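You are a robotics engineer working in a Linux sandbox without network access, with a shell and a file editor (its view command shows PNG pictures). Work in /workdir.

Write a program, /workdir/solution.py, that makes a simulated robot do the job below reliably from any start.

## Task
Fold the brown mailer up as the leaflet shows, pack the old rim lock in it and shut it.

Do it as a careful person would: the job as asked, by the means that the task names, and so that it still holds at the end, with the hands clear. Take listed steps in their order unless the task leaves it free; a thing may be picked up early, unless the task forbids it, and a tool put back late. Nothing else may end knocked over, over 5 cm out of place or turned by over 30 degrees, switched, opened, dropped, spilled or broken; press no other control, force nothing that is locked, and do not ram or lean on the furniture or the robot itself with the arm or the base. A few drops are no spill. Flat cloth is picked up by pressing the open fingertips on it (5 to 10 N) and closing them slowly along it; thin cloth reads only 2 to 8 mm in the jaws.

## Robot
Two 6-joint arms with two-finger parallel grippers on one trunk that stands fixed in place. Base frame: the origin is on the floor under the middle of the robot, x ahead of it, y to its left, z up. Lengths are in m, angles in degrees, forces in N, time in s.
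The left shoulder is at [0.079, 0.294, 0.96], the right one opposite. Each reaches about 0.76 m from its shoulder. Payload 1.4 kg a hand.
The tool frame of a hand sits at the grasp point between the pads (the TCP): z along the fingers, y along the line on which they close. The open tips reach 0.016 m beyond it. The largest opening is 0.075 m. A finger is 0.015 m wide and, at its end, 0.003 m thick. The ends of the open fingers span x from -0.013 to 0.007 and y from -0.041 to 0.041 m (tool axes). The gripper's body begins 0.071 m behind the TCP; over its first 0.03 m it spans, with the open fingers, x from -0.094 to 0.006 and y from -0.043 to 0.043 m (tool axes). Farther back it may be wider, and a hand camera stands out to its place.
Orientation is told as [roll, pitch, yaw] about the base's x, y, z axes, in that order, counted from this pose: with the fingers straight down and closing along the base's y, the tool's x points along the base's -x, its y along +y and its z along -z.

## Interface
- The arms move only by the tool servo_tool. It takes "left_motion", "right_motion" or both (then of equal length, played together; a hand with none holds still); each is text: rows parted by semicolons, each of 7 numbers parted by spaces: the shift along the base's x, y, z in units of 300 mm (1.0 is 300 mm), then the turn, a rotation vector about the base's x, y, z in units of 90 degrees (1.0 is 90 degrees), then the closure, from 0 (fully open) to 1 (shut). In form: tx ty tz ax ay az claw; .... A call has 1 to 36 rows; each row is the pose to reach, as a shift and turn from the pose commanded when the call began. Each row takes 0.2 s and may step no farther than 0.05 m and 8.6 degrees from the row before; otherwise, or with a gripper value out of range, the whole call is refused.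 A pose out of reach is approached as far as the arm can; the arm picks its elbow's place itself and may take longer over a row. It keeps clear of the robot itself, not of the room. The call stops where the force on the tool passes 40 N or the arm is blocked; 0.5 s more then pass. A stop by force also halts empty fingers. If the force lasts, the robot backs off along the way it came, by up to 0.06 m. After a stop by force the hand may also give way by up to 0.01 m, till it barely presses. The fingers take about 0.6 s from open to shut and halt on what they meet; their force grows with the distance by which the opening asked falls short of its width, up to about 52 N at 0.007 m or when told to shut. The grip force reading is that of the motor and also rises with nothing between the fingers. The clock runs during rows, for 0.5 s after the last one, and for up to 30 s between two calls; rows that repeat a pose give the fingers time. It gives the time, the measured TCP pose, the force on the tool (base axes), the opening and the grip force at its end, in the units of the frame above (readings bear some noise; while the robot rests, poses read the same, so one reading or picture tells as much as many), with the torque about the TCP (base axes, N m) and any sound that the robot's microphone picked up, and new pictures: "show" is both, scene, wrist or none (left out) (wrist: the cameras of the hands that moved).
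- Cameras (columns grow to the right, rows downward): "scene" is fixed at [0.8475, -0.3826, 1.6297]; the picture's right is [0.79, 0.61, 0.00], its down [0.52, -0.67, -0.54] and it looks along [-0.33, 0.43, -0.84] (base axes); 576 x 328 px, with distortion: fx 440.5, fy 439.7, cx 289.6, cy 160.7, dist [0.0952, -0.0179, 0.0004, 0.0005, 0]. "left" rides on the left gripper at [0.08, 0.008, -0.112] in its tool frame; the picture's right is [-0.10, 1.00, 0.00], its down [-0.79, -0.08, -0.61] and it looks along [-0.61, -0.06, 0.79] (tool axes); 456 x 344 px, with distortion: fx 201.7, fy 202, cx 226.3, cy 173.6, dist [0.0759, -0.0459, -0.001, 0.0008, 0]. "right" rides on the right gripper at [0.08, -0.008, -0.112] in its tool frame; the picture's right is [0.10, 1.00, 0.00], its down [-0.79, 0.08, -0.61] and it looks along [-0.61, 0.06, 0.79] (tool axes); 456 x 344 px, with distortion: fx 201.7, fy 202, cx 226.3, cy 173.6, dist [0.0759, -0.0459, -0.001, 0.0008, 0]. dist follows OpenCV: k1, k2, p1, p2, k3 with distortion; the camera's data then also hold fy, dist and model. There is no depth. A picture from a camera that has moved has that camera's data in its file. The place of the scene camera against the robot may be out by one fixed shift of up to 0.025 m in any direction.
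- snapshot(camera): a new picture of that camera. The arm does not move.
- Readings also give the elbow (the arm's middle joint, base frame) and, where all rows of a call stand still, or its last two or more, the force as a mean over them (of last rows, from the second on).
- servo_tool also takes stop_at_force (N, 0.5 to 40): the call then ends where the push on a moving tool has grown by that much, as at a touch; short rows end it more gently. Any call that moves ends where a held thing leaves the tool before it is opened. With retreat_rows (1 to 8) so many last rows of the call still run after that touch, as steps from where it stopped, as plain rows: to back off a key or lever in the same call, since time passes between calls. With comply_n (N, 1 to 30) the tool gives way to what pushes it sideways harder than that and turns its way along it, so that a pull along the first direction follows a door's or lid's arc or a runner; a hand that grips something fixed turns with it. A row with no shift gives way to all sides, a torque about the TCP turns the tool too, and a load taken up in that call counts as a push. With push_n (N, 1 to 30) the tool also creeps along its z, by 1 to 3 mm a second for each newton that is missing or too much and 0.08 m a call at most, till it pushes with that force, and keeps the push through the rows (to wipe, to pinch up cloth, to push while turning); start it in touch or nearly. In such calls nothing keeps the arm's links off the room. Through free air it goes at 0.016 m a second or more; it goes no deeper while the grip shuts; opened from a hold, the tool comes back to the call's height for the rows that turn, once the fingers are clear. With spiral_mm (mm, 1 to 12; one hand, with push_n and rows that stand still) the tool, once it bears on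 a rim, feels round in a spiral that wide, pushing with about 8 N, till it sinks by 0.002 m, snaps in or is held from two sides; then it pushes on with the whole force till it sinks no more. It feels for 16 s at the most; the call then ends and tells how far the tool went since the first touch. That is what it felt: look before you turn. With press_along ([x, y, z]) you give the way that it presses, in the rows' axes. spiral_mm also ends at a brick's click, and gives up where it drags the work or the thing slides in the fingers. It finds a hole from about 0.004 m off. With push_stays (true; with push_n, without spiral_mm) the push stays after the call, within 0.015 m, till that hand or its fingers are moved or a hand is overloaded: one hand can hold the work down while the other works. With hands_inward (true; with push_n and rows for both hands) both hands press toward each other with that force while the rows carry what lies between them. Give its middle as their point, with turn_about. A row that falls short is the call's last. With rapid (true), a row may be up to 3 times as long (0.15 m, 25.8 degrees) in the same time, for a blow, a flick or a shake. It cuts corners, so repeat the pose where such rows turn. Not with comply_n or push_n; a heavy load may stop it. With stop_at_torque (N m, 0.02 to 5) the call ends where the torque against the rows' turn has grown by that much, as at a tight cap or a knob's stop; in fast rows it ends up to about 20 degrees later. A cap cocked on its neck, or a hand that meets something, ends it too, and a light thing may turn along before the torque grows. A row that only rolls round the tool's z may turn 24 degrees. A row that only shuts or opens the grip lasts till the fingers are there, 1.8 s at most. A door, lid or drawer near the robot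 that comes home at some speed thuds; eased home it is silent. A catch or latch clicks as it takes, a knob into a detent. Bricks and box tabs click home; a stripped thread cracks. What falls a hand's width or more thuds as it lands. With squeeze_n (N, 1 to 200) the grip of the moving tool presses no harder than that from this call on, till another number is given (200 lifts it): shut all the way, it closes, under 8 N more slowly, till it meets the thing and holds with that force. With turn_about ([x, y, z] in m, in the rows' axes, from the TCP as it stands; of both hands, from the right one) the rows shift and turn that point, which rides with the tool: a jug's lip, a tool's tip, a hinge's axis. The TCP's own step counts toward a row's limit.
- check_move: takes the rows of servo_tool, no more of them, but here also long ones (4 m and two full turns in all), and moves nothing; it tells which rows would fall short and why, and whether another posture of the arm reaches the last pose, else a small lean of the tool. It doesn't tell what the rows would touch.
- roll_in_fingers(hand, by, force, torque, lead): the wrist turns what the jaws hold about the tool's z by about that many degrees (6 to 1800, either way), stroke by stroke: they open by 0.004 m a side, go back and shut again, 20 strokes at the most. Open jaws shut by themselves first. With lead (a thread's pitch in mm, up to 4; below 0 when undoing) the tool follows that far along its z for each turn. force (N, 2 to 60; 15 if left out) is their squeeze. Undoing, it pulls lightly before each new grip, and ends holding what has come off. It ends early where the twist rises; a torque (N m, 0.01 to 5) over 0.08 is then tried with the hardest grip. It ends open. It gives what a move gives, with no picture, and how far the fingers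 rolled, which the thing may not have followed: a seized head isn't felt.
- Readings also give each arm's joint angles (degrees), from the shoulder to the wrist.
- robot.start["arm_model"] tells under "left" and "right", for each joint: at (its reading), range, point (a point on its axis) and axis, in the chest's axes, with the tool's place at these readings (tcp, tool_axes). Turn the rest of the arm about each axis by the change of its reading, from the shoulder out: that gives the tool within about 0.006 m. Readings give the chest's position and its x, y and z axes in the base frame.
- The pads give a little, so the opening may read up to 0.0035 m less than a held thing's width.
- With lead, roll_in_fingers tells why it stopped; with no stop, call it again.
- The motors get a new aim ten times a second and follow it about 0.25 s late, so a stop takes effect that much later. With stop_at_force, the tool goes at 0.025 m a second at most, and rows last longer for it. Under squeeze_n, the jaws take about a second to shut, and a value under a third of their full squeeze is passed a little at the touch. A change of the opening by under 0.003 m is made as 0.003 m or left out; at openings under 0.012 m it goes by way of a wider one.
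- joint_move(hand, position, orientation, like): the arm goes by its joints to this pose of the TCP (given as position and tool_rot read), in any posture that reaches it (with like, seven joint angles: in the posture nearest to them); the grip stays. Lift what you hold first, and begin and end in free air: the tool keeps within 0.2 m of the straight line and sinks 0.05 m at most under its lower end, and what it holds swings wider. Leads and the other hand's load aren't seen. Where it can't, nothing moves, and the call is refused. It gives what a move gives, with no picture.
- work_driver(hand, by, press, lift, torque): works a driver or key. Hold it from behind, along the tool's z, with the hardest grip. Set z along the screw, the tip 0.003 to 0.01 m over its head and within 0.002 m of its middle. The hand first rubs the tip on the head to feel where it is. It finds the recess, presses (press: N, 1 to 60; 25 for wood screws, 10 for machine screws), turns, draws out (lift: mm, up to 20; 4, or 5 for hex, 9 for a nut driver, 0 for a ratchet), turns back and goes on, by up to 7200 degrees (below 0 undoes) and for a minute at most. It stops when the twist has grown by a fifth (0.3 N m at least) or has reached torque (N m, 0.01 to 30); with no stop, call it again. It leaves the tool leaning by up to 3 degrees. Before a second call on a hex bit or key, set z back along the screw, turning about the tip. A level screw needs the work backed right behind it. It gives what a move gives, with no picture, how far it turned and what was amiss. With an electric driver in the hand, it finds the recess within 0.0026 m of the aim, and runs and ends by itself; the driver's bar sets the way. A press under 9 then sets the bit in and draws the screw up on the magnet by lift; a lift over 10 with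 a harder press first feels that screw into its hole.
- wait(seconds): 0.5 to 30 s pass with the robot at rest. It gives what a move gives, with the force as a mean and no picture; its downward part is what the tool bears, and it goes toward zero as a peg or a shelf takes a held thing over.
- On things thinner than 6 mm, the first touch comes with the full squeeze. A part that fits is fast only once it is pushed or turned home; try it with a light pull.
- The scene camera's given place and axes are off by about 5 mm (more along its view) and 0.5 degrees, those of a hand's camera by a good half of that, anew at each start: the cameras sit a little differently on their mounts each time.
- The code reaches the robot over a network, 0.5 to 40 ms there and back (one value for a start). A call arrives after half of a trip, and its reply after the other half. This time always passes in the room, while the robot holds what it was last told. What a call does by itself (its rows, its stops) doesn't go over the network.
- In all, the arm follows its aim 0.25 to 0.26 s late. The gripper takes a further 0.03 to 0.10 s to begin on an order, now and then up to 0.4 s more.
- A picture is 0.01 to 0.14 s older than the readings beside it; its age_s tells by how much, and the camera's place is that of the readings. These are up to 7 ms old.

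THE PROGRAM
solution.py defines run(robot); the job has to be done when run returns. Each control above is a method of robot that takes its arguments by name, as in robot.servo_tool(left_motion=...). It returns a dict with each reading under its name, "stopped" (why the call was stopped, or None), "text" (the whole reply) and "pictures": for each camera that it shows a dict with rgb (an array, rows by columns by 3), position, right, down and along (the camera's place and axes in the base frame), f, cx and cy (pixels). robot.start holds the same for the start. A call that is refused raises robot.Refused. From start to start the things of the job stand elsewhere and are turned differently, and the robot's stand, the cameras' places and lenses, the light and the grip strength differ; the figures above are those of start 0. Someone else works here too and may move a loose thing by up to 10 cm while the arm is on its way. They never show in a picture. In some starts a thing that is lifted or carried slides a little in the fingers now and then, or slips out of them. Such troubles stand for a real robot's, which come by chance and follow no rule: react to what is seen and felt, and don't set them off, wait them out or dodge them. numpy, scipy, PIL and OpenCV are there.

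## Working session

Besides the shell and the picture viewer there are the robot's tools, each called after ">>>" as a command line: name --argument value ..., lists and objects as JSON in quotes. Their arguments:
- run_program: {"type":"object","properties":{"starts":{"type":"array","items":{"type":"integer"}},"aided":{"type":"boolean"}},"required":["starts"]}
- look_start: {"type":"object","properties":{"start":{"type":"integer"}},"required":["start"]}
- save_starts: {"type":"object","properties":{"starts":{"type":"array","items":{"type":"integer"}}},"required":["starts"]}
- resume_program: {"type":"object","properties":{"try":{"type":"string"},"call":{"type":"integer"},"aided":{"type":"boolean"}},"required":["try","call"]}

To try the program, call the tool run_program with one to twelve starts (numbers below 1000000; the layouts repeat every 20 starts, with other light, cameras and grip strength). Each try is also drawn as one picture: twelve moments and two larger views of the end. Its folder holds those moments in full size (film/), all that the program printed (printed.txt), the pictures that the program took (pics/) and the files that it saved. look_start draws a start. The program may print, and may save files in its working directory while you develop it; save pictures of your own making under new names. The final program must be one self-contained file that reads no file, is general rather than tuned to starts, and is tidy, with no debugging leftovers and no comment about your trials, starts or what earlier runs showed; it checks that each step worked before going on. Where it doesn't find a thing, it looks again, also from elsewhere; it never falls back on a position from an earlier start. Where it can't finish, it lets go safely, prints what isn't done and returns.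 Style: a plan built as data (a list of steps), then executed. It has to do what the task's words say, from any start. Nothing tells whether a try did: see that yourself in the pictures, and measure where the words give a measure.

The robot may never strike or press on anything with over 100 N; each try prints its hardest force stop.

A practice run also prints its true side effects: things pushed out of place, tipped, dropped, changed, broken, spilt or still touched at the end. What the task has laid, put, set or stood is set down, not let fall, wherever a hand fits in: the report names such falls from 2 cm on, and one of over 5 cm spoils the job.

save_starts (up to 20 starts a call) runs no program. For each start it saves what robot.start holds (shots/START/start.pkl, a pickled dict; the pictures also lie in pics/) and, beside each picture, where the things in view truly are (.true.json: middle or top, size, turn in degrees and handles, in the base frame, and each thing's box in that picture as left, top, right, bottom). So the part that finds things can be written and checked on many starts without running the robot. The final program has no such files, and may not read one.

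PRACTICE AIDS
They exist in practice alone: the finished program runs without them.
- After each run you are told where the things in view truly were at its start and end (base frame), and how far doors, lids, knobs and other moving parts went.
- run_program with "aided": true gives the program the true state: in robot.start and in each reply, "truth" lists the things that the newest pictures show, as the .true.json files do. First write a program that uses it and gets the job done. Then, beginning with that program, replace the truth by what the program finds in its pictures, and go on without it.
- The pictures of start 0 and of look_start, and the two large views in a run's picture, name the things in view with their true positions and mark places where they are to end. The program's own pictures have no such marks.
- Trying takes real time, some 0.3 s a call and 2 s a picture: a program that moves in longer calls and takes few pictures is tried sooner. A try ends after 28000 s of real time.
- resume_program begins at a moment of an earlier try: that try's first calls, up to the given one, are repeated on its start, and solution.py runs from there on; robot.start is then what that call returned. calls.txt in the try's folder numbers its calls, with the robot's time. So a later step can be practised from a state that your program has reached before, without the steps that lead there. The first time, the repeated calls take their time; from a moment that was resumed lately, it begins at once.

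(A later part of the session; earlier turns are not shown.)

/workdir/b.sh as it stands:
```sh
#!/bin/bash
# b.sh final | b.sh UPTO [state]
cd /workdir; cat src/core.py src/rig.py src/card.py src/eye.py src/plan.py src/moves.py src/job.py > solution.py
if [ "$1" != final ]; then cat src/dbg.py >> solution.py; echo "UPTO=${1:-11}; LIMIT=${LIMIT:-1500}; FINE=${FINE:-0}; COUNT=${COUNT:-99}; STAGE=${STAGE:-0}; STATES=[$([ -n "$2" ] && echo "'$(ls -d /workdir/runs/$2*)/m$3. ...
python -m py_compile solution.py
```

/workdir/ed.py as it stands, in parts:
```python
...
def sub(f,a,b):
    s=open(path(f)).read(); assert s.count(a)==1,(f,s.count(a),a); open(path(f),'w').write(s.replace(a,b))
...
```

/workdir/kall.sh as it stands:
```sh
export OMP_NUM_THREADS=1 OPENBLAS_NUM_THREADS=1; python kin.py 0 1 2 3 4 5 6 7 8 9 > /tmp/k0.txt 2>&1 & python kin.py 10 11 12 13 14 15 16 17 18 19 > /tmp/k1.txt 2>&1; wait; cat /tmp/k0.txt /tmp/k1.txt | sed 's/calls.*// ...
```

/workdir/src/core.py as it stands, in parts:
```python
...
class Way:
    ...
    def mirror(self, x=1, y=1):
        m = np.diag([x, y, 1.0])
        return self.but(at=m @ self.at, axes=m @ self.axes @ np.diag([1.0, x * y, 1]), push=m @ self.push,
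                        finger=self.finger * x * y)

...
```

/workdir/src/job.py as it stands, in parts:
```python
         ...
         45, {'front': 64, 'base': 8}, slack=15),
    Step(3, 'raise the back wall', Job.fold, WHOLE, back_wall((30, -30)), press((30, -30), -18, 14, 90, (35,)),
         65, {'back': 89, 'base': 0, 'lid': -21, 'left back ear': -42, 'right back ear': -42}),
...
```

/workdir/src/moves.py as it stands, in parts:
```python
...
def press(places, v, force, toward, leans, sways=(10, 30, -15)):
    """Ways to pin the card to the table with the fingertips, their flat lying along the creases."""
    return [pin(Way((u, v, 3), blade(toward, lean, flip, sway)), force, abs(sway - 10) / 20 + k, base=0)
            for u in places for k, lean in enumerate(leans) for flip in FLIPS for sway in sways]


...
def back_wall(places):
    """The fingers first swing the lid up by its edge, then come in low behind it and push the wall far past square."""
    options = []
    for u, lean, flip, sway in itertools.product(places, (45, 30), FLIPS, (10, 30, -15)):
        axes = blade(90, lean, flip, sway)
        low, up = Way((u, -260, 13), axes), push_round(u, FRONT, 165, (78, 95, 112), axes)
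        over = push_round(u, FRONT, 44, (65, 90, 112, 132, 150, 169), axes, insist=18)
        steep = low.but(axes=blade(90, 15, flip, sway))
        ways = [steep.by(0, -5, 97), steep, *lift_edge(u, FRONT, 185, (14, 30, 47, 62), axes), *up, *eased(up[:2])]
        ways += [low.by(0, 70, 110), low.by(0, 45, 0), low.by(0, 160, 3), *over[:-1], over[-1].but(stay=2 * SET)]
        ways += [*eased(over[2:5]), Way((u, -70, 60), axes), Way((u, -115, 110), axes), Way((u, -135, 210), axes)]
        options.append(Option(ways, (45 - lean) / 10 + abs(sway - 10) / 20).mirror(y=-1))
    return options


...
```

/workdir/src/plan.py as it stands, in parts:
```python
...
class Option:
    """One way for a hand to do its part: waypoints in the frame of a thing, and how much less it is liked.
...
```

```bash
cd /workdir; cat src/plan.py
```

```text
# ---------------------------------------------------------------- planning

AMPLE, ENOUGH = 25.0, 8.0
STEPS, LEG = (0.025, 0.025, 15.0), 0.06
NEIGHBOURS = [(1, 0, 0), (-1, 0, 0), (0, 1, 0), (0, -1, 0), (0, 0, 1), (0, 0, -1)]
LENS, SIGHT = np.array([0.08, 0, -0.112]), np.array([-0.34, 0, 0.94])
GAZES = np.array([hand(camera, lean, toward) for camera in range(0, 360, 30) for lean in (0, 15, 30, 45)
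                  for toward in range(0, 360 if lean else 1, 30)])


def footprint(*half):
    """Points on the table within an outline, of which one half is given in mm."""
    return spread(both(*half), 50) / 1000 + (0, 0, TABLE)


BASE = footprint((88, -49), (88, 49))
WHOLE = footprint((110, -97), (193, -45), (193, 45), (131, 80), (116, 173), (73, 236))
WALLED = footprint((131, -65), (193, -45), (193, 45), (131, 80))
TRAY = footprint((92, -55), (105, 90))


class Option:
    """One way for a hand to do its part: waypoints in the frame of a thing, and how much less it is liked.

    A hand that holds the mailer `keeps` some creases at these angles."""

    def __init__(self, ways, cost=0.0, **keeps):
        self.ways, self.cost, self.keeps = ways, cost, keeps
        picks = np.unique(np.linspace(0, len(ways) - 1, 9).round().astype(int))
        hardest = [way.but(push=way.push + way.insist * unit(way.push)) for way in ways if way.stay]
        self.keys = [ways[k] for k in picks] + hardest + ways[1:2] * (1 not in picks)
        self.below = [way for way in ways if way.at[2] < 0]

    def mirror(self, x=1, y=1):
        return Option([way.mirror(x, y) for way in self.ways], self.cost)


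class Grasp:
    """The options of each hand that takes part in sliding the mailer, and whether they can turn it.

    The mailer `follows` this share of the hands' way along x, along y and in yaw."""

    def __init__(self, hands, cost, turns=True, follows=(1, 1, 1)):
        self.hands = {arm: tuple(options) for arm, options in hands.items()}
        self.cost, self.turns, self.follows = cost, turns, follows


def smoothed(route):
    """The poses of a route with its corners rounded."""
    route = np.array(route)
    route[:, 2] = np.unwrap(route[:, 2], period=360)
    for _ in range(3):
        route[1:-1] = (route[:-2] + 2 * route[1:-1] + route[2:]) / 4
    return route


def off_line(points, a, b):
    """How far points lie from the line of sight from a to b."""
    along = np.clip(((points - a) * (b - a)).sum(-1, keepdims=True) / ((b - a) ** 2).sum(-1, keepdims=True), 0, 1)
    return np.linalg.norm(points - a - along * (b - a), axis=-1)


def spare(arm, ways, poses, card):
    """Room in mm between an arm at these waypoints, with what it may hold, and the mailer at each of the poses."""
    at = (limbs(arm, *stack(ways)) - (poses * (1, 1, 0))[:, None, None]) @ spin(2, poses[:, 2])[:, None]
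    gaps = cKDTree(card).query(at, distance_upper_bound=0.1)[0] - np.maximum(RADII, 0.055)
    return np.minimum(1000 * gaps.min((1, 2)), AMPLE)


def bettered(best, *columns):
    """Row by row the better of two tables, whose first column is the score."""
    rows = np.column_stack(np.broadcast_arrays(*columns))
    return np.where(rows[:, :1] > best[:, :1], rows, best)


class Planner:
    """Finds where the mailer must lie, and which hand does what, for a step to be within reach."""

    def __init__(self, edge, blocks, dislike):
        self.edge, self.blocks, self.dislike = edge, blocks, dislike

    def inside(self, points):
        """How far points lie from the table's edge, in mm."""
        return 1000 * (points[..., :2] @ self.edge[:2] - self.edge[2])

    def toll(self, poses, shape):
        """How much it is disliked that the mailer lies near other things, under the robot or over the table's edge."""
        points, over = placed(shape, poses), -self.inside(placed(BASE, poses)).min(-1)
        gaps = [1000 * block.distance(points).min(-1) for block in self.blocks] + [1000 * points[..., 0].min(-1) - 100]
        toll = np.maximum(15 - np.array(gaps), 0).sum(0) / 2 + np.maximum(over + 5, 0) / 10
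        return toll + np.maximum(over - 40, 0) + np.maximum(45 - self.inside(points.mean(1)), 0)

    def grid(self, pose):
        """Poses all over the reachable table, with `pose` among them, and its index."""
        lines = [at + step * np.arange(math.ceil((low - at) / step), math.ceil((high - at) / step))
                 for at, step, low, high in zip(pose, STEPS, np.minimum(pose, (0.22, -0.25, pose[2] - 180)),
                                                np.maximum(pose + 1e-6, (0.6, 0.46, pose[2] + 179)))]
        index = tuple(np.abs(line - at).argmin() for line, at in zip(lines, pose))
        return np.stack(np.meshgrid(*lines, indexing='ij'), -1), index

    def trips(self, pose, shape, grasps, most=180):
        """The poses that the mailer can be slid to, what that costs, and a function that gives a trip's first leg."""
        grid, start = self.grid(pose)
        poses = grid.reshape(-1, 3)
        tolls = self.toll(poses, shape)
        near = np.flatnonzero((tolls < 10 + tolls.reshape(grid.shape[:3])[start]) & (np.abs(poses[:, 2] - pose[2]) <= most))
        best = functools.cache(lambda arm, options: self.holds(arm, options, poses[near]).max(0))
        margins = np.array([np.min([best(*pair) for pair in grasp.hands.items()], 0) for grasp in grasps])
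        toll = np.full((len(grasps), len(poses)), np.inf, np.float32)
        toll[:, near] = np.where(margins > 0, 0.5 + np.maximum(15 - margins, 0) / 5 + tolls[near] / 2, np.inf)
        toll = toll.reshape(-1, *grid.shape[:3])
        change, turning = np.array([(6 + grasp.cost, 0 if grasp.turns else np.inf) for grasp in grasps],
                                   np.float32).T[..., None, None, None]
        change = np.where(np.isfinite(toll), change, np.inf)
        cost, loose = np.full_like(toll, np.inf), np.full(grid.shape[:3], np.inf, np.float32)
        loose[start] = 0
        for _ in range(80):
            wide = np.pad(cost, ((0, 0), (1, 1), (1, 1), (0, 0)), constant_values=np.inf)
            before = np.minimum.reduce([wide[:, 2:, 1:-1], wide[:, :-2, 1:-1], wide[:, 1:-1, 2:], wide[:, 1:-1, :-2],
                                        np.roll(cost, 1, 3) + turning, np.roll(cost, -1, 3) + turning, loose + change])
            if np.array_equal(cost, before + toll):
                break
            cost = before + toll
            loose = np.minimum(loose, cost.min(0))

        def first_leg(index, goal):
            at = np.unravel_index(index, loose.shape)
            while True:
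                k, route = cost[(slice(None), *at)].argmin(), [goal]
                while True:
                    steps = [(at[0] + i, at[1] + j, (at[2] + n) % loose.shape[2]) for i, j, n in NEIGHBOURS
                             if 0 <= at[0] + i < loose.shape[0] and 0 <= at[1] + j < loose.shape[1]
                             and (grasps[k].turns or not n)]
                    step = min(steps, key=lambda entry: cost[k][entry])
                    if loose[at] + change[k][at] <= cost[k][step]:
                        break
                    at = step
                    route.insert(0, grid[at])
                if at == start:
                    return self.along(grasps[k], smoothed([pose, *(route[1:] or route)]))
                goal = grid[at]

        return poses, cost.min(0).ravel(), first_leg

    def along(self, grasp, route):
        """The options of a grasp that take the mailer farthest along a route, the hands' route, and where it gets to."""
        route[:, 2] = route[:, 2] if grasp.turns else route[0, 2]
        route = np.array([np.interp(np.arange(0, len(route) - 0.9, 0.5), range(len(route)), line) for line in route.T]).T
        led = route[0] + (route - route[0]) / grasp.follows
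        tips = [options[0].ways[-1].point for options in grasp.hands.values()]
        slip = 1000 * np.linalg.norm(placed(tips, led) - placed(tips, route), axis=-1).max(-1)
        holds = [[(option, margins) for option, margins in zip(options, self.holds(arm, options, led))]
                 for arm, options in grasp.hands.items()]
        ranked = []
        for options, margins in (zip(*choice) for choice in itertools.product(*holds)):
            least = np.where(slip < 36, np.min(margins, 0), -99)
            if len(options) > 1 and least[0] > -5:
                ends = (stack(option.ways[::3], led) for option in options)
                least = np.minimum(least, arms_apart(*ends).min(-1))
            least = np.minimum.accumulate(np.minimum(least, AMPLE))
            ranked.append((5 * (least > 0).sum() + least.mean() - sum(option.cost for option in options), options, least))
        _, options, least = max(ranked, key=lambda entry: entry[0])
        last = max((least > -3).sum() - 1, 1)
        return dict(zip(grasp.hands, options)), led[last:0:-2][::-1], route[last]

    def margins(self, arm, options, poses):
        near = np.hypot(poses[:, 0] - 0.06, poses[:, 1] - 0.3 * SIDE[arm]) < 0.8
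        margins = np.full((len(options), len(poses)), -99.0)
        if near.any():
            margins[:, near] = [np.minimum(room(arm, option.keys + option.below, poses[near], self.blocks),
                                           self.off_edge(option.below, poses[near])) for option in options]
        return margins

    def off_edge(self, ways, poses):
        """Room in mm between the table's edge and fingers that reach below the table top."""
        if not ways:
            return np.inf
        at = placed(balls(HULL[:2], *stack(ways)).reshape(-1, 3), poses)
        out = -self.inside(at)
        return (np.hypot(np.maximum(out, 0), 1000 * np.maximum(at[..., 2] - TABLE, 0)) - np.tile((15, 20), len(ways))).min(-1)

    def holds(self, arm, options, poses):
        """Like `margins`, but fingers that press down must also be over the table."""
        ends = [option.ways[-1] for option in options]
        over = self.inside(placed([way.point for way in ends], poses)).T
        return np.minimum(self.margins(arm, options, poses), over - [[20 if way.push[2] else -99] for way in ends])

    def rank(self, work, hold, poses):
        """For each pose the best (score, margin, working arm, its option, the other arm's option if it holds)."""
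        best = np.full((len(poses), 5), -999.0)
        clear = np.array([[apart(stack(a.keys), stack(b.ways[-1:])).min() + 5 for b in hold] or [AMPLE] for a in work])
        cost = np.add.outer([a.cost + self.dislike[a] for a in work], [b.cost for b in hold] or [0])
        for side, arm in enumerate(SIDE):
            one = self.margins(arm, work, poses)
            two = self.holds(OTHER[arm], hold, poses) if hold else [AMPLE]
            for i, j in itertools.product(range(len(work)), range(len(two))):
                least = np.minimum(np.minimum(one[i], two[j]), min(clear[i, j], AMPLE))
                some = np.flatnonzero((least - cost[i, j] > best[:, 0]) & (least > -5))
                least = least[some]
                if hold and len(some):
                    ends = stack(work[i].keys[::2], poses[some]), stack(hold[j].ways[-1:], poses[some])
                    least = np.minimum(least, arms_apart(*ends[::SIDE[arm]]).min(-1) + 5)
                best[some] = bettered(best[some], least - cost[i, j], least, side, i, j)
        return best

    def rank_transfer(self, takes, source, puts, poses, card):
        """Like `rank`, for one hand that takes a thing at `source` and puts it down, held alike, in the mailer."""
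        best = np.full((len(poses), 5), -999.0)
        for (side, arm), (j, take) in itertools.product(enumerate(SIDE), enumerate(takes)):
            reach = min(room(arm, take.ways, source, self.blocks)[0], AMPLE)
            if reach > -5:
                clear = np.minimum(spare(arm, [way.on(source) for way in take.ways[::2]], poses, card), reach)
                for i in (j, j ^ 1):
                    least = np.minimum(room(arm, puts[i].ways, poses, self.blocks), clear)
                    best = bettered(best, least - take.cost, least, side, i, j)
        return best

    def rank_drag(self, options, source, goal, poses, card):
        """Like `rank`, for one hand that drags a thing from `source` to `goal`, clear of the mailer."""
        best, ends = np.full((len(poses), 5), -999.0), np.array([source, source + LEG * unit(goal - source)])
        reach = np.array([self.margins(arm, options, ends).min(-1) for arm in SIDE])
        for side, i in np.argwhere(reach >= min(reach.max() - 3, AMPLE)):
            ways = [options[i].ways[2].on(pose) for pose in np.linspace(source, goal, 3)]
            least = spare(list(SIDE)[side], ways, poses, card) + min(reach[side, i] + 10, 0) * 99
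            best = bettered(best, least - options[i].cost, least, side, i, 0)
        return best

    def aside(self, grasps, source, poses, card):
        """The arm, the grasp and the pose with which a thing is put well away from where it lies and from the mailer."""
        spots, best = poses * (1, 1, 0) + (0, 0, TABLE), (0, None, None, None)
        gaps = [block.distance(spots) for block in self.blocks] + [self.inside(spots) / 1000, poses[:, 0] - 0.2]
        gaps += [cKDTree(card).query(spots)[0], np.linalg.norm((poses - source)[:, :2], axis=1)]
        for arm in SIDE if len(poses) else ():
            reach = np.minimum(self.margins(arm, grasps, poses) - 20, self.margins(arm, grasps, source[None]))
            score = np.where(reach > 0, np.minimum(1000 * np.min(gaps, 0), 200) - 90 + np.minimum(reach, AMPLE), 0)
            k, index = np.unravel_index(score.argmax(), score.shape)
            best = max(best, (score.max(), arm, grasps[k], poses[index]), key=lambda entry: entry[0])
        return best[1:]

    def clearance(self, arm, q, other, card):
        """Room in mm round an arm with joint angles q, given the other hand's pose and points on the mailer."""
        tcp, axes = forward(arm, q)[:2]
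        at, radii = np.concatenate([limbs(arm, tcp, axes), balls(JAWS, tcp, axes)], -2), np.append(RADII, JAWS[:, 3])
        gaps = [block.distance(at) for block in self.blocks]
        gaps += [np.where(self.inside(at) > -60, at[..., 2] - TABLE, 1), card.query(at, distance_upper_bound=0.2)[0] - 0.005]
        return np.minimum.reduce([1000 * (np.min(gaps, 0) - radii).min(-1), 3 * margin(arm, tcp, axes) + 6,
                                  arms_apart(*((tcp, axes), other)[::SIDE[arm]]) - 25])

    def route(self, arm, a, b, other, card):
        """Joint angles along a free way from a to b, and the least room on it."""
        card, random, t = cKDTree(card), np.random.default_rng(0), np.linspace(0, 1, 25)[:, None]
        shapes = np.stack([3 * t * (1 - t) ** 2, 3 * t * t * (1 - t)])
        allowance = np.maximum(35 - self.clearance(arm, np.array([a, b]), other, card), 0) * np.hstack([1 - t, t]) ** 6
        bends, best = np.zeros((1, 2, 1, 6)), (-np.inf,)
        for scatter in (30, 30, 20, 12, 6, 0):
            paths = a + (b - a) * t + (bends * shapes).sum(1)
            least = np.minimum(self.clearance(arm, paths, other, card) + allowance.sum(1), 30).min(-1)
            score = least - np.abs(np.diff(paths, axis=1)).sum((1, 2)) / 40
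            k = score.argmax()
            best = max(best, (score[k], least[k], paths[k], bends[k]), key=lambda entry: entry[0])
            if best[1] >= 30 and not best[3].any():
                break
            bends = best[3] + random.normal(0, scatter, (120, 2, 1, 6))
        touch = arms_apart(*(forward(arm, best[2][6:])[:2], other)[::SIDE[arm]]).min()
        return best[2], min(best[1], 3 * touch + 12)

    def perches(self, arm, target, others, card, scene):
        """Joint angles with which the hand's camera sees a point, and how well each keeps out of the way."""
        axes, far = np.repeat(GAZES, 3, 0), np.tile([[0.31], [0.38], [0.45]], (len(GAZES), 1))
        tcp = target - far * (axes @ SIGHT) - axes @ LENS
        some = (margin(arm, tcp, axes) > 12) & ((axes @ SIGHT)[:, 2] < -0.55)
        tcp, axes, tall, card = tcp[some], axes[some], card[card[:, 2] > target[2] + 0.04], cKDTree(card)
        q, lens = inverse(arm, tcp, axes)[0], (tcp + axes @ LENS)[:, None]
        least = np.min([self.clearance(arm, q, other, card) for other in zip(*others)], 0)
        sight = off_line(limbs(OTHER[arm], others[0][0], others[1][0]), lens, target).min(-1, initial=0.15)
        shade = off_line(limbs(arm, tcp, axes), scene, target).min(-1, initial=0.17)
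        screen = off_line(tall, lens, target).min(-1, initial=0.05) * (target[2] == TABLE)
        score = 3 * np.minimum(least - 35, 0) + 200 * (sight + shade + 4 * screen) - np.maximum(q[:, 0] - 45, 0) / 2
        return q[least > 5], score[least > 5]
```

```bash
cd /workdir; cat > a_.py <<'E'
from ed import *
sub('job', "press((30, -30), -18, 14, 90, (35,)),", "press((30, -30, 65, -65), -18, 14, 90, (35, 44)),")
sub('moves', """        options.append(Option(ways, (45 - lean) / 10 + abs(sway - 10) / 20).mirror(y=-1))
""", """        options.append(Option(ways, (45 - lean) / 10 + abs(sway - 10) / 20).mirror(y=-1))
        options[-1].keys.append(options[-1].ways[2])
""")
E
python a_.py; FINE=0 LIMIT=2600 ./b.sh 11; cp -r src /tmp/src_097; cat src/core.py src/rig.py
```

```text
import collections
import contextlib
import functools
import itertools
import math
import re

import cv2
import numpy as np
from scipy.spatial import cKDTree
from scipy.spatial.transform import Rotation

SIDE = {'left': 1, 'right': -1}
OTHER = {'left': 'right', 'right': 'left'}
TABLE = 0.740
OPEN = 75.0
DOWN = np.diag([-1.0, 1.0, -1.0])


def cs(degrees):
    return np.cos(np.radians(degrees)), np.sin(np.radians(degrees))


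def spin(axis, degrees):
    """Rotation matrices about the x (0), y (1) or z (2) axis."""
    c, s = cs(np.asarray(degrees, float))
    m = np.zeros(c.shape + (3, 3))
    i, j = (axis + 1) % 3, (axis + 2) % 3
    m[..., axis, axis] = 1
    m[..., i, i] = m[..., j, j] = c
    m[..., j, i], m[..., i, j] = s, -s
    return m


def turn(vector):
    return Rotation.from_rotvec(np.radians(vector)).as_matrix()


def turn_of(matrix):
    return Rotation.from_matrix(matrix).as_rotvec(degrees=True)


def apply(matrix, vector):
    return (matrix @ np.asarray(vector, float)[..., None])[..., 0]


def unit(vector):
    vector = np.asarray(vector, float)
    return vector / max(np.linalg.norm(vector), 1e-9)


def wrap(degrees):
    return (degrees + 180) % 360 - 180


def hand(camera, lean=0.0, toward=0.0):
    """Tool axes: the camera faces azimuth `camera`, then the fingers lean to point `toward`."""
    c, s = cs(toward)
    return turn(np.array([s, -c, 0]) * lean) @ spin(2, camera - 180) @ DOWN


def blade(toward, lean, flip, sway=0.0):
    """Tool axes with the flat of the fingers facing azimuth `toward` and leaning to point that way.

    The camera is to the left (flip 1) or right (-1); `sway` leans the hand toward its camera's side."""
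    c, s = cs(toward)
    return turn(np.array([s, -c, 0]) * lean) @ hand(toward + 90 * flip, sway, toward - 90 * flip)


# ---------------------------------------------------------------- the arms

UPPER, FORE, WRIST, BEND = 0.2639, 0.2523, 0.074, 13.77
WRIST_AT = np.array([-0.0442, 0, -0.1662])
TIP = np.array([0.0005, 0, 0.0155])
LIMITS = np.array([[-148, 95], [-88, 118], [2, 142], [-88, 88], [2, 178], [-118, 118]], float)
STIFFNESS = np.array([80, 80, 80, 10, 10, 10.0])
LEAD = 0.1
STICTION = np.array([0.25, 0.7, 0.43, 0.4, 0.4, 0.35])
BALLS = np.array([[0, 0, 0, .012], [-.022, 0, -.065, .04], [-.065, 0, -.08, .035], [-.05, 0, -.112, .04],
                  [-.044, 0, -.174, .035], [.085, 0, -.123, .02], [-.004, .05, -.057, .011], [-.004, -.05, -.057, .011],
                  [-.078, .045, -.069, .018], [-.078, -.045, -.069, .018]])
HULL = np.array([[0, 0, .005, .008], [-.012, 0, -.025, .02], [-.022, 0, -.065, .03], [-.078, .022, -.073, .022],
                 [-.078, -.022, -.073, .022], [-.044, 0, -.118, .03], [-.045, 0, -.16, .038], [.086, 0, -.121, .019],
                 [.042, 0, -.122, .012], [-.011, .04, -.078, .012], [-.011, -.04, -.078, .012]])
JAWS = np.array([(x, y * side, z, r) for side in (1, -1)
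                 for x, y, z, r in ((0, .04, .008, .01), (-.012, .046, -.028, .016), (-.025, .05, -.062, .018), (-.068, .05, -.065, .018))])
RADII = np.append(HULL[:, 3], [0.035, 0.037, 0.051, 0.042, 0.04, 0.045, 0.075, 0.055, 0.05])


def forward(arm, q):
    """TCP, tool axes, and a point on and the direction of each joint's axis."""
    s = SIDE[arm]
    q = np.moveaxis(np.asarray(q, float), -1, 0)
    swing = spin(2, -s * q[0])
    base = np.broadcast_to([0.06, 0.3 * s, 0.96], swing.shape[:-1])
    shoulder = base + 0.02 * swing[..., 0]
    elbow = shoulder + UPPER * (swing @ spin(1, q[1]))[..., 2]
    knuckle = elbow + FORE * (swing @ spin(1, q[1] + q[2] - BEND))[..., 2]
    pitched = swing @ spin(1, q[1] + q[2] + q[3])
    wrist = knuckle + WRIST * pitched[..., 2]
    axes = pitched @ spin(0, -s * (q[4] - 90)) @ spin(2, -s * q[5])
    across = swing[..., 1]
    return (wrist - axes @ WRIST_AT, axes, np.stack([base, shoulder, elbow, knuckle, wrist, wrist], -2),
            np.stack([-s * swing[..., 2], across, across, across, -s * pitched[..., 0], -s * axes[..., 2]], -2))


def inverse(arm, tcp, axes):
    """Joint angles, and by how much the arm is short of being stretched out."""
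    s = SIDE[arm]
    w = tcp + axes @ WRIST_AT - [0.06, 0.3 * s, 0.96]
    swing = np.degrees(np.arctan2(w[..., 1], w[..., 0]))
    m = spin(2, -swing) @ axes
    pitch = np.degrees(np.arctan2(m[..., 0, 2], m[..., 2, 2])) % 360
    m = spin(1, -pitch) @ m
    yaw = np.degrees(np.arctan2(-m[..., 1, 2], m[..., 2, 2]))
    m = spin(0, -yaw) @ m
    roll = np.degrees(np.arctan2(m[..., 1, 0], m[..., 0, 0]))
    c, n = cs(pitch)
    r, z = np.hypot(w[..., 0], w[..., 1]) - 0.02 - WRIST * n, w[..., 2] - WRIST * c
    far = np.hypot(r, z)
    e = np.arccos(np.clip((far ** 2 - UPPER ** 2 - FORE ** 2) / (2 * UPPER * FORE), -1, 1))
    q1 = np.degrees(np.arctan2(r, z) - np.arctan2(FORE * np.sin(e), UPPER + FORE * np.cos(e)))
    q2 = np.degrees(e) + BEND
    return np.stack([-s * swing, q1, q2, pitch - q1 - q2, 90 - s * yaw, -s * roll], -1), UPPER + FORE - far


def deflection(arm, q, point, force):
    """How far the soft joints must be commanded past q to push with `force` at `point`."""
    _, _, origins, axes = forward(arm, q)
    return np.degrees(apply(np.cross(axes, point[..., None, :] - origins), force) / STIFFNESS)


def give(arm, way):
    """How many mm the fingertips give for each newton, as a matrix."""
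    _, _, origins, axes = forward(arm, way.joints(arm))
    levers = np.cross(axes, way.point - origins)
    return 1000 * levers.T @ (levers / STIFFNESS[:, None])


def balls(shape, tcp, axes):
    return tcp[..., None, :] + shape[..., :3] @ np.swapaxes(axes, -1, -2)


def margin(arm, tcp, axes, gap=OPEN, point=None, force=None):
    """Room in mm before a pose meets the arm's reach or strength, a joint's end or the robot's body."""
    q, slack = inverse(arm, tcp, axes)
    if force is not None and np.any(force):
        q, real = q + deflection(arm, q, point, force), forward(arm, q)[0]
        tcp, axes = forward(arm, q)[:2]
        slack = np.minimum(slack, (LEAD + 0.028 - np.linalg.norm(tcp - real, axis=-1)) / 2)
    at = balls(BALLS + np.multiply.outer(np.subtract(gap, OPEN) / 3000, np.sign(BALLS) * (0, 1, 0, 0)), tcp, axes)
    dx, dz = at[..., 0] - 0.153, np.maximum(at[..., 2] - 0.855, 0.805 - at[..., 2])
    plate = np.hypot(np.maximum(dx, 0), np.maximum(dz, 0)) + np.minimum(np.maximum(dx, dz), 0) - BALLS[:, 3] - 0.018
    shoulder = np.linalg.norm(np.abs(at) - [0.06, 0.3, 0.96], axis=-1) - BALLS[:, 3] - 0.08
    ends = np.minimum(q - LIMITS[:, 0], LIMITS[:, 1] - q).min(-1)
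    return np.minimum.reduce([2000 * (slack - 0.003), 1000 * np.minimum(plate, shoulder).min(-1), 3 * (ends - 2)])


def apart(one, two):
    """Room in mm between two hands, each given as (tcp, axes)."""
    a, b = balls(HULL, *one), balls(HULL, *two)
    gaps = np.linalg.norm(a[..., :, None, :] - b[..., None, :, :], axis=-1) - HULL[:, 3, None] - HULL[:, 3]
    return 1000 * gaps.min((-1, -2))


class Way:
    """A waypoint in mm: where the fingertips are, the tool's axes, the push, and the opening.

    `finger` is -1 or 1 to place one fingertip at the point, 0 to place the middle between them.
    The hand may push up to `insist` newtons harder to get there, and then `stay` so many seconds."""

    def __init__(self, at, axes, push=(0, 0, 0), gap=0.0, finger=0.0, insist=0.0, stay=0.0):
        self.at, self.axes, self.push = np.array(at, float), axes, np.array(push, float)
        self.gap, self.finger, self.insist, self.stay = gap, finger, insist, stay

    def but(self, **changes):
        return Way(**{**self.__dict__, **changes})

    def by(self, *shift):
        return self.but(at=self.at + shift)

    def slack(self):
        return self.but(push=(0, 0, 0), insist=0, stay=0)

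    def on(self, pose):
        """From the frame of a thing at pose (x, y, yaw) to the frame of the table."""
        m = spin(2, pose[2])
        return self.but(at=m @ self.at + [1000 * pose[0], 1000 * pose[1], 0], axes=m @ self.axes, push=m @ self.push)

    def mirror(self, x=1, y=1):
        m = np.diag([x, y, 1.0])
        return self.but(at=m @ self.at, axes=m @ self.axes @ np.diag([1.0, x * y, 1]), push=m @ self.push,
                        finger=self.finger * x * y)

    def about(self, centre, vector):
        m = turn(vector)
        return self.but(at=m @ (self.at - centre) + centre, axes=m @ self.axes)

    def toward(self, other, t):
        def mix(name):
            return getattr(self, name) * (1 - t) + getattr(other, name) * t
        axes = turn(turn_of(other.axes @ self.axes.T) * t) @ self.axes
        return Way(mix('at'), axes, mix('push'), mix('gap'), mix('finger'))

    def holding(self, tcp, axes):
        """The same waypoint with the tool at this pose."""
        point = tcp + axes @ (TIP + [0, self.finger * self.gap / 2000, 0])
        return self.but(at=(point - [0, 0, TABLE]) * 1000, axes=axes)

    def joints(self, arm):
        return inverse(arm, self.tcp, self.axes)[0]

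    @property
    def point(self):
        return self.at / 1000 + [0, 0, TABLE]

    @property
    def tcp(self):
        return self.point - self.axes @ (TIP + [0, self.finger * self.gap / 2000, 0])


class Block:
    """A box on the table that the hands and the mailer keep away from. Its front may rise at a slope."""

    def __init__(self, pose, length, width, height, slope=90):
        self.pose, self.half, self.slope = np.array(pose, float), np.array([length / 2, width / 2, height]), cs(slope)

    def distance(self, points):
        local = (points - [*self.pose[:2], TABLE]) @ spin(2, self.pose[2])
        beyond, (c, s) = np.abs(local) - self.half, self.slope
        beyond[..., 1] = np.maximum(beyond[..., 1], local[..., 2] * c - (local[..., 1] + self.half[1]) * s)
        return np.linalg.norm(np.maximum(beyond, 0), axis=-1) + np.minimum(beyond.max(-1), 0)


def placed(points, poses):
    """Points (n, 3) in metres, seen from each of the poses (x, y, yaw)."""
    poses = np.atleast_2d(poses)
    return np.asarray(points) @ np.swapaxes(spin(2, poses[:, 2]), -1, -2) + (poses * [1, 1, 0])[:, None]


def room(arm, ways, poses, blocks=()):
    """The least margin along the ways, for each pose (x, y, yaw) of the frame they are given in."""
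    poses = np.atleast_2d(poses)
    tcp, axes = stack(ways, poses)
    least = margin(arm, tcp, axes, [way.gap for way in ways], placed([way.point for way in ways], poses),
                   placed([way.push for way in ways], poses * [0, 0, 1])).min(-1)
    some = least > -20
    at = limbs(arm, tcp[some], axes[some])[..., :14, :]
    for block in blocks:
        least[some] = np.minimum(least[some], 1000 * (block.distance(at) - RADII[:14]).min((-1, -2)))
    return least


def stack(ways, poses=None):
    """The tool's poses at these waypoints, if need be for each pose of the frame they are given in."""
    tcp, axes = np.array([way.tcp for way in ways]), np.array([way.axes for way in ways])
    return (tcp, axes) if poses is None else (placed(tcp, poses), spin(2, poses[:, 2])[:, None] @ axes)


def limbs(arm, tcp, axes):
    """The centres of balls that cover the hand, the wrist's motor, the forearm and the upper arm."""
    _, _, origins, directions = forward(arm, inverse(arm, tcp, axes)[0])
    shoulder, elbow, knuckle, wrist = (origins[..., k, :] for k in range(1, 5))
    motor, fore = SIDE[arm] * directions[..., 4, :], (elbow - knuckle) / FORE
    ridge = np.cross(directions[..., 2, :], fore)
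    centres = [wrist + 0.07 * motor + 0.1 * (wrist - knuckle), wrist + 0.067 * motor - 0.28 * (wrist - knuckle), knuckle]
    centres += [knuckle + along * fore + up * ridge for along, up in ((.051, .013), (.109, .028), (.165, .036), (.222, .038))]
    centres += [elbow + t * (shoulder - elbow) for t in (0.2, 0.55)]
    return np.concatenate([balls(HULL, tcp, axes), np.stack(centres, -2)], -2)


def arms_apart(left, right):
    """Room in mm between the whole arms, each given as (tcp, axes) in the base frame."""
    gaps = np.linalg.norm(limbs('left', *left)[..., None, :] - limbs('right', *right)[..., None, :, :], axis=-1)
    return 1000 * (gaps - RADII[:, None] - RADII).min((-1, -2)) - 10


SHORT = r'(left|right) hand out of reach.*?\(row (\d+):.*?short by ([\d.]+) m'


class Trouble(Exception):
    """Something did not go as planned."""


class Arms:
    """Moves the hands along waypoints, making up for the joints' offsets, friction and softness."""

    def __init__(self, robot):
        self.robot, self.last, self.clicks, self.adrift, self.shortfall = robot, robot.start, 0, set(), 0.0
        self.offset = {arm: np.zeros(6) for arm in SIDE}
        self.heading = {arm: np.zeros(6) for arm in SIDE}
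        self.command = {arm: self.reading(arm) for arm in SIDE}
        self.aim = {arm: self.where(arm, Way((0, 0, 0), DOWN, gap=OPEN)) for arm in SIDE}

    def reading(self, arm):
        axes = Rotation.from_euler('xyz', self.last[arm + '_tool_rot'], degrees=True).as_matrix() @ DOWN
        return np.array(self.last[arm + '_position'], float), axes

    def pose(self, arm):
        return forward(arm, inverse(arm, *self.reading(arm))[0] + self.offset[arm])[:2]

    def where(self, arm, like=None):
        like = like or self.aim[arm]
        return like.slack().holding(*self.pose(arm))

    def width(self, arm):
        return 1000 * self.last[arm + '_width']

    def go(self, paths, step=30.0, swing=7.0, dwell=0, lead=LEAD, laden=False, **options):
        """Both hands run through their waypoints together, at most `step` mm and `swing` degrees a row."""
        paths = {arm: [self.aim[arm]] + ([ways] if isinstance(ways, Way) else list(ways))
                 for arm, ways in paths.items()}
        rows = {arm: [] for arm in paths}
        for legs in zip(*map(itertools.pairwise, paths.values())):
            count = max(math.ceil(max(1000 * np.linalg.norm(b.tcp - a.tcp) / step,
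                                      np.linalg.norm(turn_of(b.axes @ a.axes.T)) / swing, 0.2)
                                  + np.linalg.norm(b.push - a.push) / 4 - 0.1) for a, b in legs)
            for arm, (a, b) in zip(paths, legs):
                rows[arm] += [a.toward(b, (i + 1) / count) for i in range(count)]
        orders = self.split({arm: self.orders(arm, ways + ways[-1:] * dwell, lead) for arm, ways in rows.items()})
        self.aim.update({arm: ways[-1] for arm, ways in rows.items()})
        self.shortfall = 0.0
        while any(orders.values()):
            done = self.send({arm: some[:36] for arm, some in orders.items()}, laden, options)
            orders = self.split({arm: some[done:] for arm, some in orders.items()})

    def track(self, paths, within=3.0, **options):
        """Like `go`, but the first hand insists and stays where its waypoints say. Tells its last miss in mm."""
        arm, first, extra, miss = next(iter(paths)), 0, np.zeros(3), np.zeros(3)
        for k, way in enumerate(paths[arm]):
            if way.insist or k + 1 == len(paths[arm]):
                some = {each: ways[first:k + 1] for each, ways in paths.items()}
                extra, first = extra * 0.6 * (first == k and way.insist > 0), k + 1
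                some[arm][-1] = way.but(push=way.push + extra)
                self.go(some, **options)
                for _ in range(max(4, round(0.6 * way.insist)) if way.insist else 0):
                    miss = way.at - self.where(arm).at
                    if np.linalg.norm(miss) > within:
                        extra = extra + 0.7 * np.linalg.solve(give(arm, way) + np.eye(3), miss)
                        extra *= min(1, way.insist / np.linalg.norm(extra))
                        lead = min(options.get('lead', LEAD), LEAD + 0.005 - np.linalg.norm(miss) / 1000)
                        self.go({arm: way.but(push=way.push + extra)}, **{**options, 'lead': max(lead, 0.06)})
                if way.stay:
                    self.go({arm: self.aim[arm]}, dwell=round(5 * way.stay))
                    miss = way.at - self.where(arm).at
        return np.linalg.norm(miss)

    def grip(self, arm, gap, force=200):
        """Moves only the fingers, till they come to rest. Tells their opening."""
        self.aim[arm] = self.aim[arm].but(gap=gap)
        for _ in range(4):
            before = self.width(arm)
            self.send({arm: [(*self.command[arm], 1 - gap / OPEN)]}, False, {'squeeze_n': force})
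            if abs(self.width(arm) - before) < 0.7 or abs(self.width(arm) - gap) < 3.5:
                break
        return self.width(arm)

    def relax(self, arm):
        """Takes the place where the hand is as its aim."""
        self.aim[arm] = self.where(arm)
        if arm in self.adrift:
            self.command[arm] = self.reading(arm)
            self.settle(arm)

    def settle(self, arm):
        """Tells the arm its pose outright, if a call was cut short or the hand is not where it should be."""
        if arm in self.adrift or math.dist(self.where(arm).at, self.aim[arm].at) > 15:
            tcp, axes = self.command[arm]
            rot = Rotation.from_matrix(axes @ DOWN).as_euler('xyz', degrees=True)
            like = np.insert(inverse(arm, tcp, axes)[0], 2, 0)
            with contextlib.suppress(self.robot.Refused):
                self.last = self.robot.joint_move(hand=arm, position=list(tcp), orientation=list(rot), like=list(like))
                self.adrift.discard(arm)

    def orders(self, arm, ways, lead):
        """The poses to command, at most `lead` beyond the hand: it counts as blocked if it trails them by much more."""
        before, orders = self.aim[arm].joints(arm), []
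        for way in ways:
            q = way.joints(arm)
            self.heading[arm] = np.clip(self.heading[arm] + (q - before) / 0.2, -1, 1)
            before = q
            bend = deflection(arm, q, way.point, way.push)
            bend *= lead / max(math.dist(forward(arm, q + bend)[0], way.tcp), lead)
            q = q - self.offset[arm] + STICTION * self.heading[arm] + bend
            orders.append((*forward(arm, q)[:2], float(np.clip(1 - way.gap / OPEN, 0, 1))))
        return orders

    def split(self, orders):
        """Divides the rows that step farther than a row may."""
        done = {arm: [(*self.command[arm], None)] for arm in orders}
        for row in zip(*orders.values()):
            legs = [(done[arm][-1], order) for arm, order in zip(orders, row)]
            count = 1 + int(max(max(np.linalg.norm(b[0] - a[0]) / 0.049, np.linalg.norm(turn_of(b[1] @ a[1].T)) / 8.4)
                                for a, b in legs))
            for arm, (a, b) in zip(orders, legs):
                done[arm] += [(a[0] + (b[0] - a[0]) * t, turn(turn_of(b[1] @ a[1].T) * t) @ a[1], b[2])
                              for t in np.arange(1, count + 1) / count]
        return {arm: some[1:] for arm, some in done.items()}

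    def send(self, orders, laden, options):
        """Plays the rows, and tells how many of them are done with."""
        motions = {}
        for arm, some in orders.items():
            tcp, axes = self.command[arm]
            rows = [(*(p - tcp) / 0.3, *turn_of(m @ axes.T) / 90, claw) for p, m, claw in some]
            motions[arm + '_motion'] = ';'.join(' '.join('%.6f' % x for x in row) for row in rows)
        self.last = self.robot.servo_tool(**motions, **options)
        stop, text = self.last['stopped'], self.last['text']
        self.clicks += 'heard: click' in text
        short = {arm: (int(row), float(by)) for arm, row, by in re.findall(SHORT, text)}
        done = min([row for row, _ in short.values()] + [36])
        for arm, some in orders.items():
            tcp, axes, _ = some[:done][-1]
            if arm in short:
                tcp = tcp + short[arm][1] * unit(self.reading(arm)[0] - tcp)
            self.command[arm] = tcp, axes
        self.command.update({arm: self.reading(arm) for arm in SIDE if stop})
        self.adrift |= set(SIDE if stop else short)
        self.shortfall += sum(by for _, by in short.values())
        if self.shortfall > 0.025:
            raise Trouble('a pose was out of reach')
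        if stop and (laden or 'left the tool' not in stop):
            raise Trouble(stop)
        return max(int(re.search(r'row (\d+)', stop)[1]) - 1, 1) if stop else done
```

```bash
cd /workdir; cat kin.py | head -80; cat o.sh tr.sh; bash o.sh 096_start73 170 | head -120
```

```text
# kinematic mock of the whole job over layouts
from lib import *
from scipy.spatial.transform import Rotation as Rot
R0=np.diag([-1.,1.,-1.])
class Mock:
    class Refused(Exception): pass
    def __init__(s,i): s.start=start(i); s.cur=dict(s.start); s.calls=0; s.hold=0.002
    def servo_tool(s,**k):
        r=dict(s.cur); r['stopped']=None; r['text']=''; s.calls+=1
        for h in('left','right'):
            if h+'_motion' in k:
                A=np.array([[float(x) for x in row.split()] for row in k[h+'_motion'].split(';')]); assert len(A)<=36
                D=np.vstack([np.zeros(7),A]); assert np.linalg.norm(np.diff(D[:,:3],axis=0),axis=1).max()*.3<=.05
                Q=Rot.from_rotvec(D[:,3:6]*np.pi/2); assert np.degrees((Q[1:]*Q[:-1].inv()).magnitude()).max()<=8.6
                r[h+'_position']=np.array(r[h+'_position'])+A[-1,:3]*.3; r[h+'_tool_rot']=(Q[-1]*Rot.from_euler('xyz',r[h+'_tool_rot'],degrees=True)).as_euler('xyz',degrees=True); r[h+'_width']=max(.075*(1-A[-1,6]),s.hold); n=len(A)
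        r['time']+=n*.2+.5; s.cur=r; return r
LAY=pickle.load(open('layouts.pkl','rb'))
LOCKS={0:(.684,-.074,-79),1:(.599,.351,-3),2:(.532,.282,160),3:(.588,-.172,35),4:(.548,-.125,168),5:(.527,-.156,-155),6:(.625,-.109,-138),7:(.539,-.122,-48),8:(.545,.376,-109),9:(.599,.306,164),10:(.535,-.128,63),11:(.64,-.132,96),12:(.513,-.032,-102),13:(.537,-.188,-57),14:(.609,-.003,-24),15:(.59,.274,-154),16:(.563,.015,61),17:(.524,.013,-128),18:(.569,-.189,-48),19:(.607,-.176,1)}
import lib
lib.bare=lambda views,poses:bare0([View("scene",J.robot.start["pictures"]["scene"],None,np.zeros(12))],poses)
bare0=bare; search=lambda views,look,thing,*a:(thing.pose,1); lib.search=search
class K(Job):
    def survey(s):
        m=truth(s.i)['brown mailer']; s.mailer.pose=(*m['centre'][:2],m['yaw']); s.edge,s.leaflet.pose=LAY[s.i]; s.lock.pose=LOCKS[s.i]; s.o=[]; s.looks=0; s.warn=[]; s.surveyed=True
        for arm in SIDE: s.perch(arm)
        go=s.arms.go
        def go2(paths,**k):
            for h,w in paths.items():
                w=[w] if isinstance(w,Way) else w; m=room(h,[a.slack() for a in w],(0,0,0))[0]; o=s.arms.aim[OTHER[h]]
                c=arms_apart(*(stack(w),(o.tcp,o.axes))[::SIDE[h]]).min()
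                if m<-2: s.o.append('!m%.0f'%m+(str(w[-1].at.round())+str(w[-1].joints(h).round()) if m<-10 else ''))
                if c<-3 and len(paths)<2: s.o.append('!c%.0f'%c)
            go(paths,**k)
        s.arms.go=go2; s.arms.settle=lambda arm:None; s.arms.track=lambda paths,within=0,**k:(go2(paths,**k),0)[1]; s.eyes.view=lambda *a:None
    def look(s,*a,**k): s.looks+=1; return []
    def find_lock(s): pass
    def spot_lock(s,*a): return True
    def check_lock(s): s.packed=s.in_tray()
    def carry(s,o,route,end):
        s.o.append('[%s%d %.0f %.0f %.0f]'%(''.join(a[0] for a in o),len(route),*(end*[100,100,1])[:2],wrap(end[2]))); Job.carry(s,o,route,end)
    def station(s,steps):
        r=Job.station(s,steps); s.o.append('%d%s%.0f'%(r[0].stage,r[1][0],r[0].rank(s,s.mailer.pose[None])[0,1])); s.robot.hold=.056 if isinstance(r[0],Pack) else .002; return r
    def pack(s,*a): Job.pack(s,*a); s.robot.hold=.002
    def let_go(s):
        s.o.append("LETGO")
        if not s.crowded: raise KeyError
    def set_aside(s): s.robot.hold=.056; Job.set_aside(s); s.robot.hold=.002; s.o.append("ASIDE%s"%s.lock.pose.round(2))
for st in PLAN:
    if st.play is Job.pack: st.play=K.pack
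    if st.play is Job.set_aside: st.play=K.set_aside
rt=Planner.route
def rt2(s,*a):
    r=rt(s,*a)
    if r[1]<5: J.o.append('!r%.0f'%r[1])
    return r
Planner.route=rt2
if __name__=='__main__':
  for i in map(int,sys.argv[1:]):
    t=time.time(); J=K(Mock(i%20)); J.i=i%20; LOCKS[0]=(.712,.02,-80) if i==20 else LOCKS[0]; J.eyes.view=lambda *a:None; J.survey()
    if i>=20: pass
    try: J.work_off(PLAN)
    except KeyError: pass
    print(i,' '.join(J.o),'| t%.0f cpu%.0f calls%d looks%d'%(J.robot.cur['time'],time.time()-t,J.robot.calls,J.looks),flush=True)
# short log of a run: o.sh NNN
for d in runs/$1*; do echo "== $d"; grep -v "^MARK\|^   lock .* True\|^ \[\[\|^survey\|^   look\|lock at" $d/out.txt | cut -c1-${2:-150} | sed 's/the commanded pose is now the measured one//; s/^ > //; s/^ carried/c/; s/ opt / /; s/^ *//; s/heard: //; s/fold the //; s/ in:/:/; s/roll the //; s/raise the //; s/ side wall over/ wall/; s/break the back //' | tr '\n' ';' | sed 's/;/; /g'; echo; done
# tr.sh run from to [grep]
awk -v a=$2 -v b=$3 '/^  [0-9]+ t/ && $1>=a && $1<=b' runs/$1*/trace.txt | grep -e "${4:-.}" | sed 's/ t[0-9]* box/ /; s/^  //' | awk '{b=$2 $3 $4; if(b==p){$2="";$3="";$4=""}; p=b; print}' | tr -s ' ' | cut -c1-150
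== runs/096_start73
c left(-120 0 3)+right(120 0 3) 3 to(457 184 -84) miss(18 0 -1); c left(0 160 3)+right(120 0 3) 2 to(460 190 -66) miss(15 8 -1); c left(0 160 3)+right(120 0 3) 2 to(438 202 -53) miss(12 2 -2); c left(0 0 3) 2 to(379 196 -54) miss(13 -3 -2); crease: right m9 29/3; front wall: right m12 36/3; 162 stopped in row 1 (right hand): the arm was blocked (hand on something outside);  the comman; TROUBLE 162 stopped in row 1 (right hand): the arm was blocked (hand on something outside);  ; c left(-120 0 3)+right(120 0 3) 1 to(381 218 -67) miss(10 -5 -1); front wall: right m15 39/3; 222 stopped in row 1 (right hand): the arm was blocked (hand on something outside);  the comman; TROUBLE 222 stopped in row 1 (right hand): the arm was blocked (hand on something outside);  ; front wall: right m10 39/3; 249 stopped in row 1 (right hand): the arm was blocked (hand on something outside);  the comman; TROUBLE 249 stopped in row 1 (right hand): the arm was blocked (hand on something outside);  ; c left(-120 0 3)+right(120 0 3) 1 to(389 218 -62) miss(10 -2 0); c left(-120 0 3)+right(120 0 3) 4 to(391 149 -76) miss(8 -10 -5); c left(0 160 3)+right(120 0 3) 1 to(387 146 -63) miss(9 1 2); c left(0 0 3) 1 to(390 140 -60) miss(6 -1 -1); c left(0 0 3) 1 to(390 131 -60) miss(6 -1 -1); front wall: right m4 29/3; 396 right : row 4 (row 4: the arm would meet the robot's body;  short by 0.003 m and 4.0 degree (22 54 0 78 49 69 -36) (63 47 0 128 -45 83 -66); c left(0 160 3)+right(120 0 3) 1 to(389 128 -49) miss(6 -1 3); c left(0 0 3) 1 to(381 145 -46) miss(8 -6 -1); c left(0 0 3) 1 to(376 156 -46) miss(5 -2 -2); c left(0 160 3)+right(120 0 3) 2 to(393 171 -54) miss(5 0 -3); front wall: right m8 29/3; c left(45 -54 15) 14 to(496 107 43) miss(7 8 2); back wall: left m25 8/7; left back ear: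 right m20 3/21; left front ear: right m14 0/20; c left(-25 -54 15) 13 to(413 115 -86) miss(21 0 -1); right back ear: right m25 3/0; right front ear: right m25 0/9; left wall: left m25 0/13; 839 click; right wall: right m25 0/10; 873 click; pack the lock: right m25 7/6; seat (-2 1 12)179; c left(25 -50 31) 12 to(465 144 77) miss(7 1 -1); left wing: right m25 0/3; seat (-2 -1 12)179; right wing: left m24 4/1; c left(25 -50 31) 5 to(467 148 152) miss(4 -4 -1); tuck flap: left m25 5/0; seat (-2 -2 12)-180; shut the lid: left m25 5/None; press the lid home: left m25 0/None; END t1715 real3328 [] ; 
```

```bash
cd /workdir; (bash kall.sh > /tmp/kall.txt 2>&1 &); bash tr.sh 096_start73 150 166; bash tr.sh 096_start73 212 224; ls runs/096_start73 runs/096_start73/looks | head -30; grep -n "blocked" runs/096_start69/out.txt | cut -c1-250
```

```text
153 (392 198 -59) |l(21 12 14) e(-1 -1 -1) w0 
154 |l(21 15 -1) e(-1 1 -4) w0
155 |r(-49 -115 50) e(-3 0 0) w0
159 |r(-48 -118 -19) e(1 -2 -1) w0
160 |r(-45 -92 0) e(4 -13 -14) w0 |l(21 14 0) e(-1 1 -3) w0 fr=13 tilt=2
161 (393 199 -59) |r(-44 -92 3) e(4 -11 -11) w0 
162 (393 200 -59) |r(-43 -100 -1) e(4 -18 -14) w0 fr=-0
164 (394 200 -60) |l(22 11 5) e(1 0 -1) w0 
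165 |l(22 11 5) e(1 0 -1) w0
166 |l(15 20 93) e(0 -1 -1) w0
213 (391 213 -68) |l(24 11 14) e(0 0 -1) w0 
214 |l(23 13 -1) e(-1 2 -4) w0
215 |r(-47 -114 52) e(-1 2 2) w0
219 |r(-45 -121 -23) e(3 -3 -5) w0
220 (392 214 -69) |r(-45 -95 -1) e(2 -12 -15) w0 |l(24 12 0) e(0 2 -3) w0 fr=13
221 |r(-45 -94 3) e(1 -11 -11) w0 tilt=2
222 (393 215 -70) |r(-42 -102 0) e(2 -17 -14) w0 fr=-0
224 (394 215 -70) |l(23 9 5) e(0 0 -1) w0 
runs/096_start73:
calls.txt
film
film.png
log.pkl
looks
m0.pkl
m1004.pkl
m1046.pkl
m1087.pkl
m148.pkl
m172.pkl
m23.pkl
m232.pkl
m259.pkl
m430.pkl
m579.pkl
m661.pkl
m706.pkl
m732.pkl
m794.pkl
m818.pkl
m853.pkl
m891.pkl
m922.pkl
m973.pkl
out.txt
pics
printed.txt
solution.py
27:    132 stopped in row 1 (right hand): the arm was blocked (hand on something outside); the comman
28:TROUBLE 132 stopped in row 1 (right hand): the arm was blocked (hand on something outside); the commanded pose is now the measured one
```

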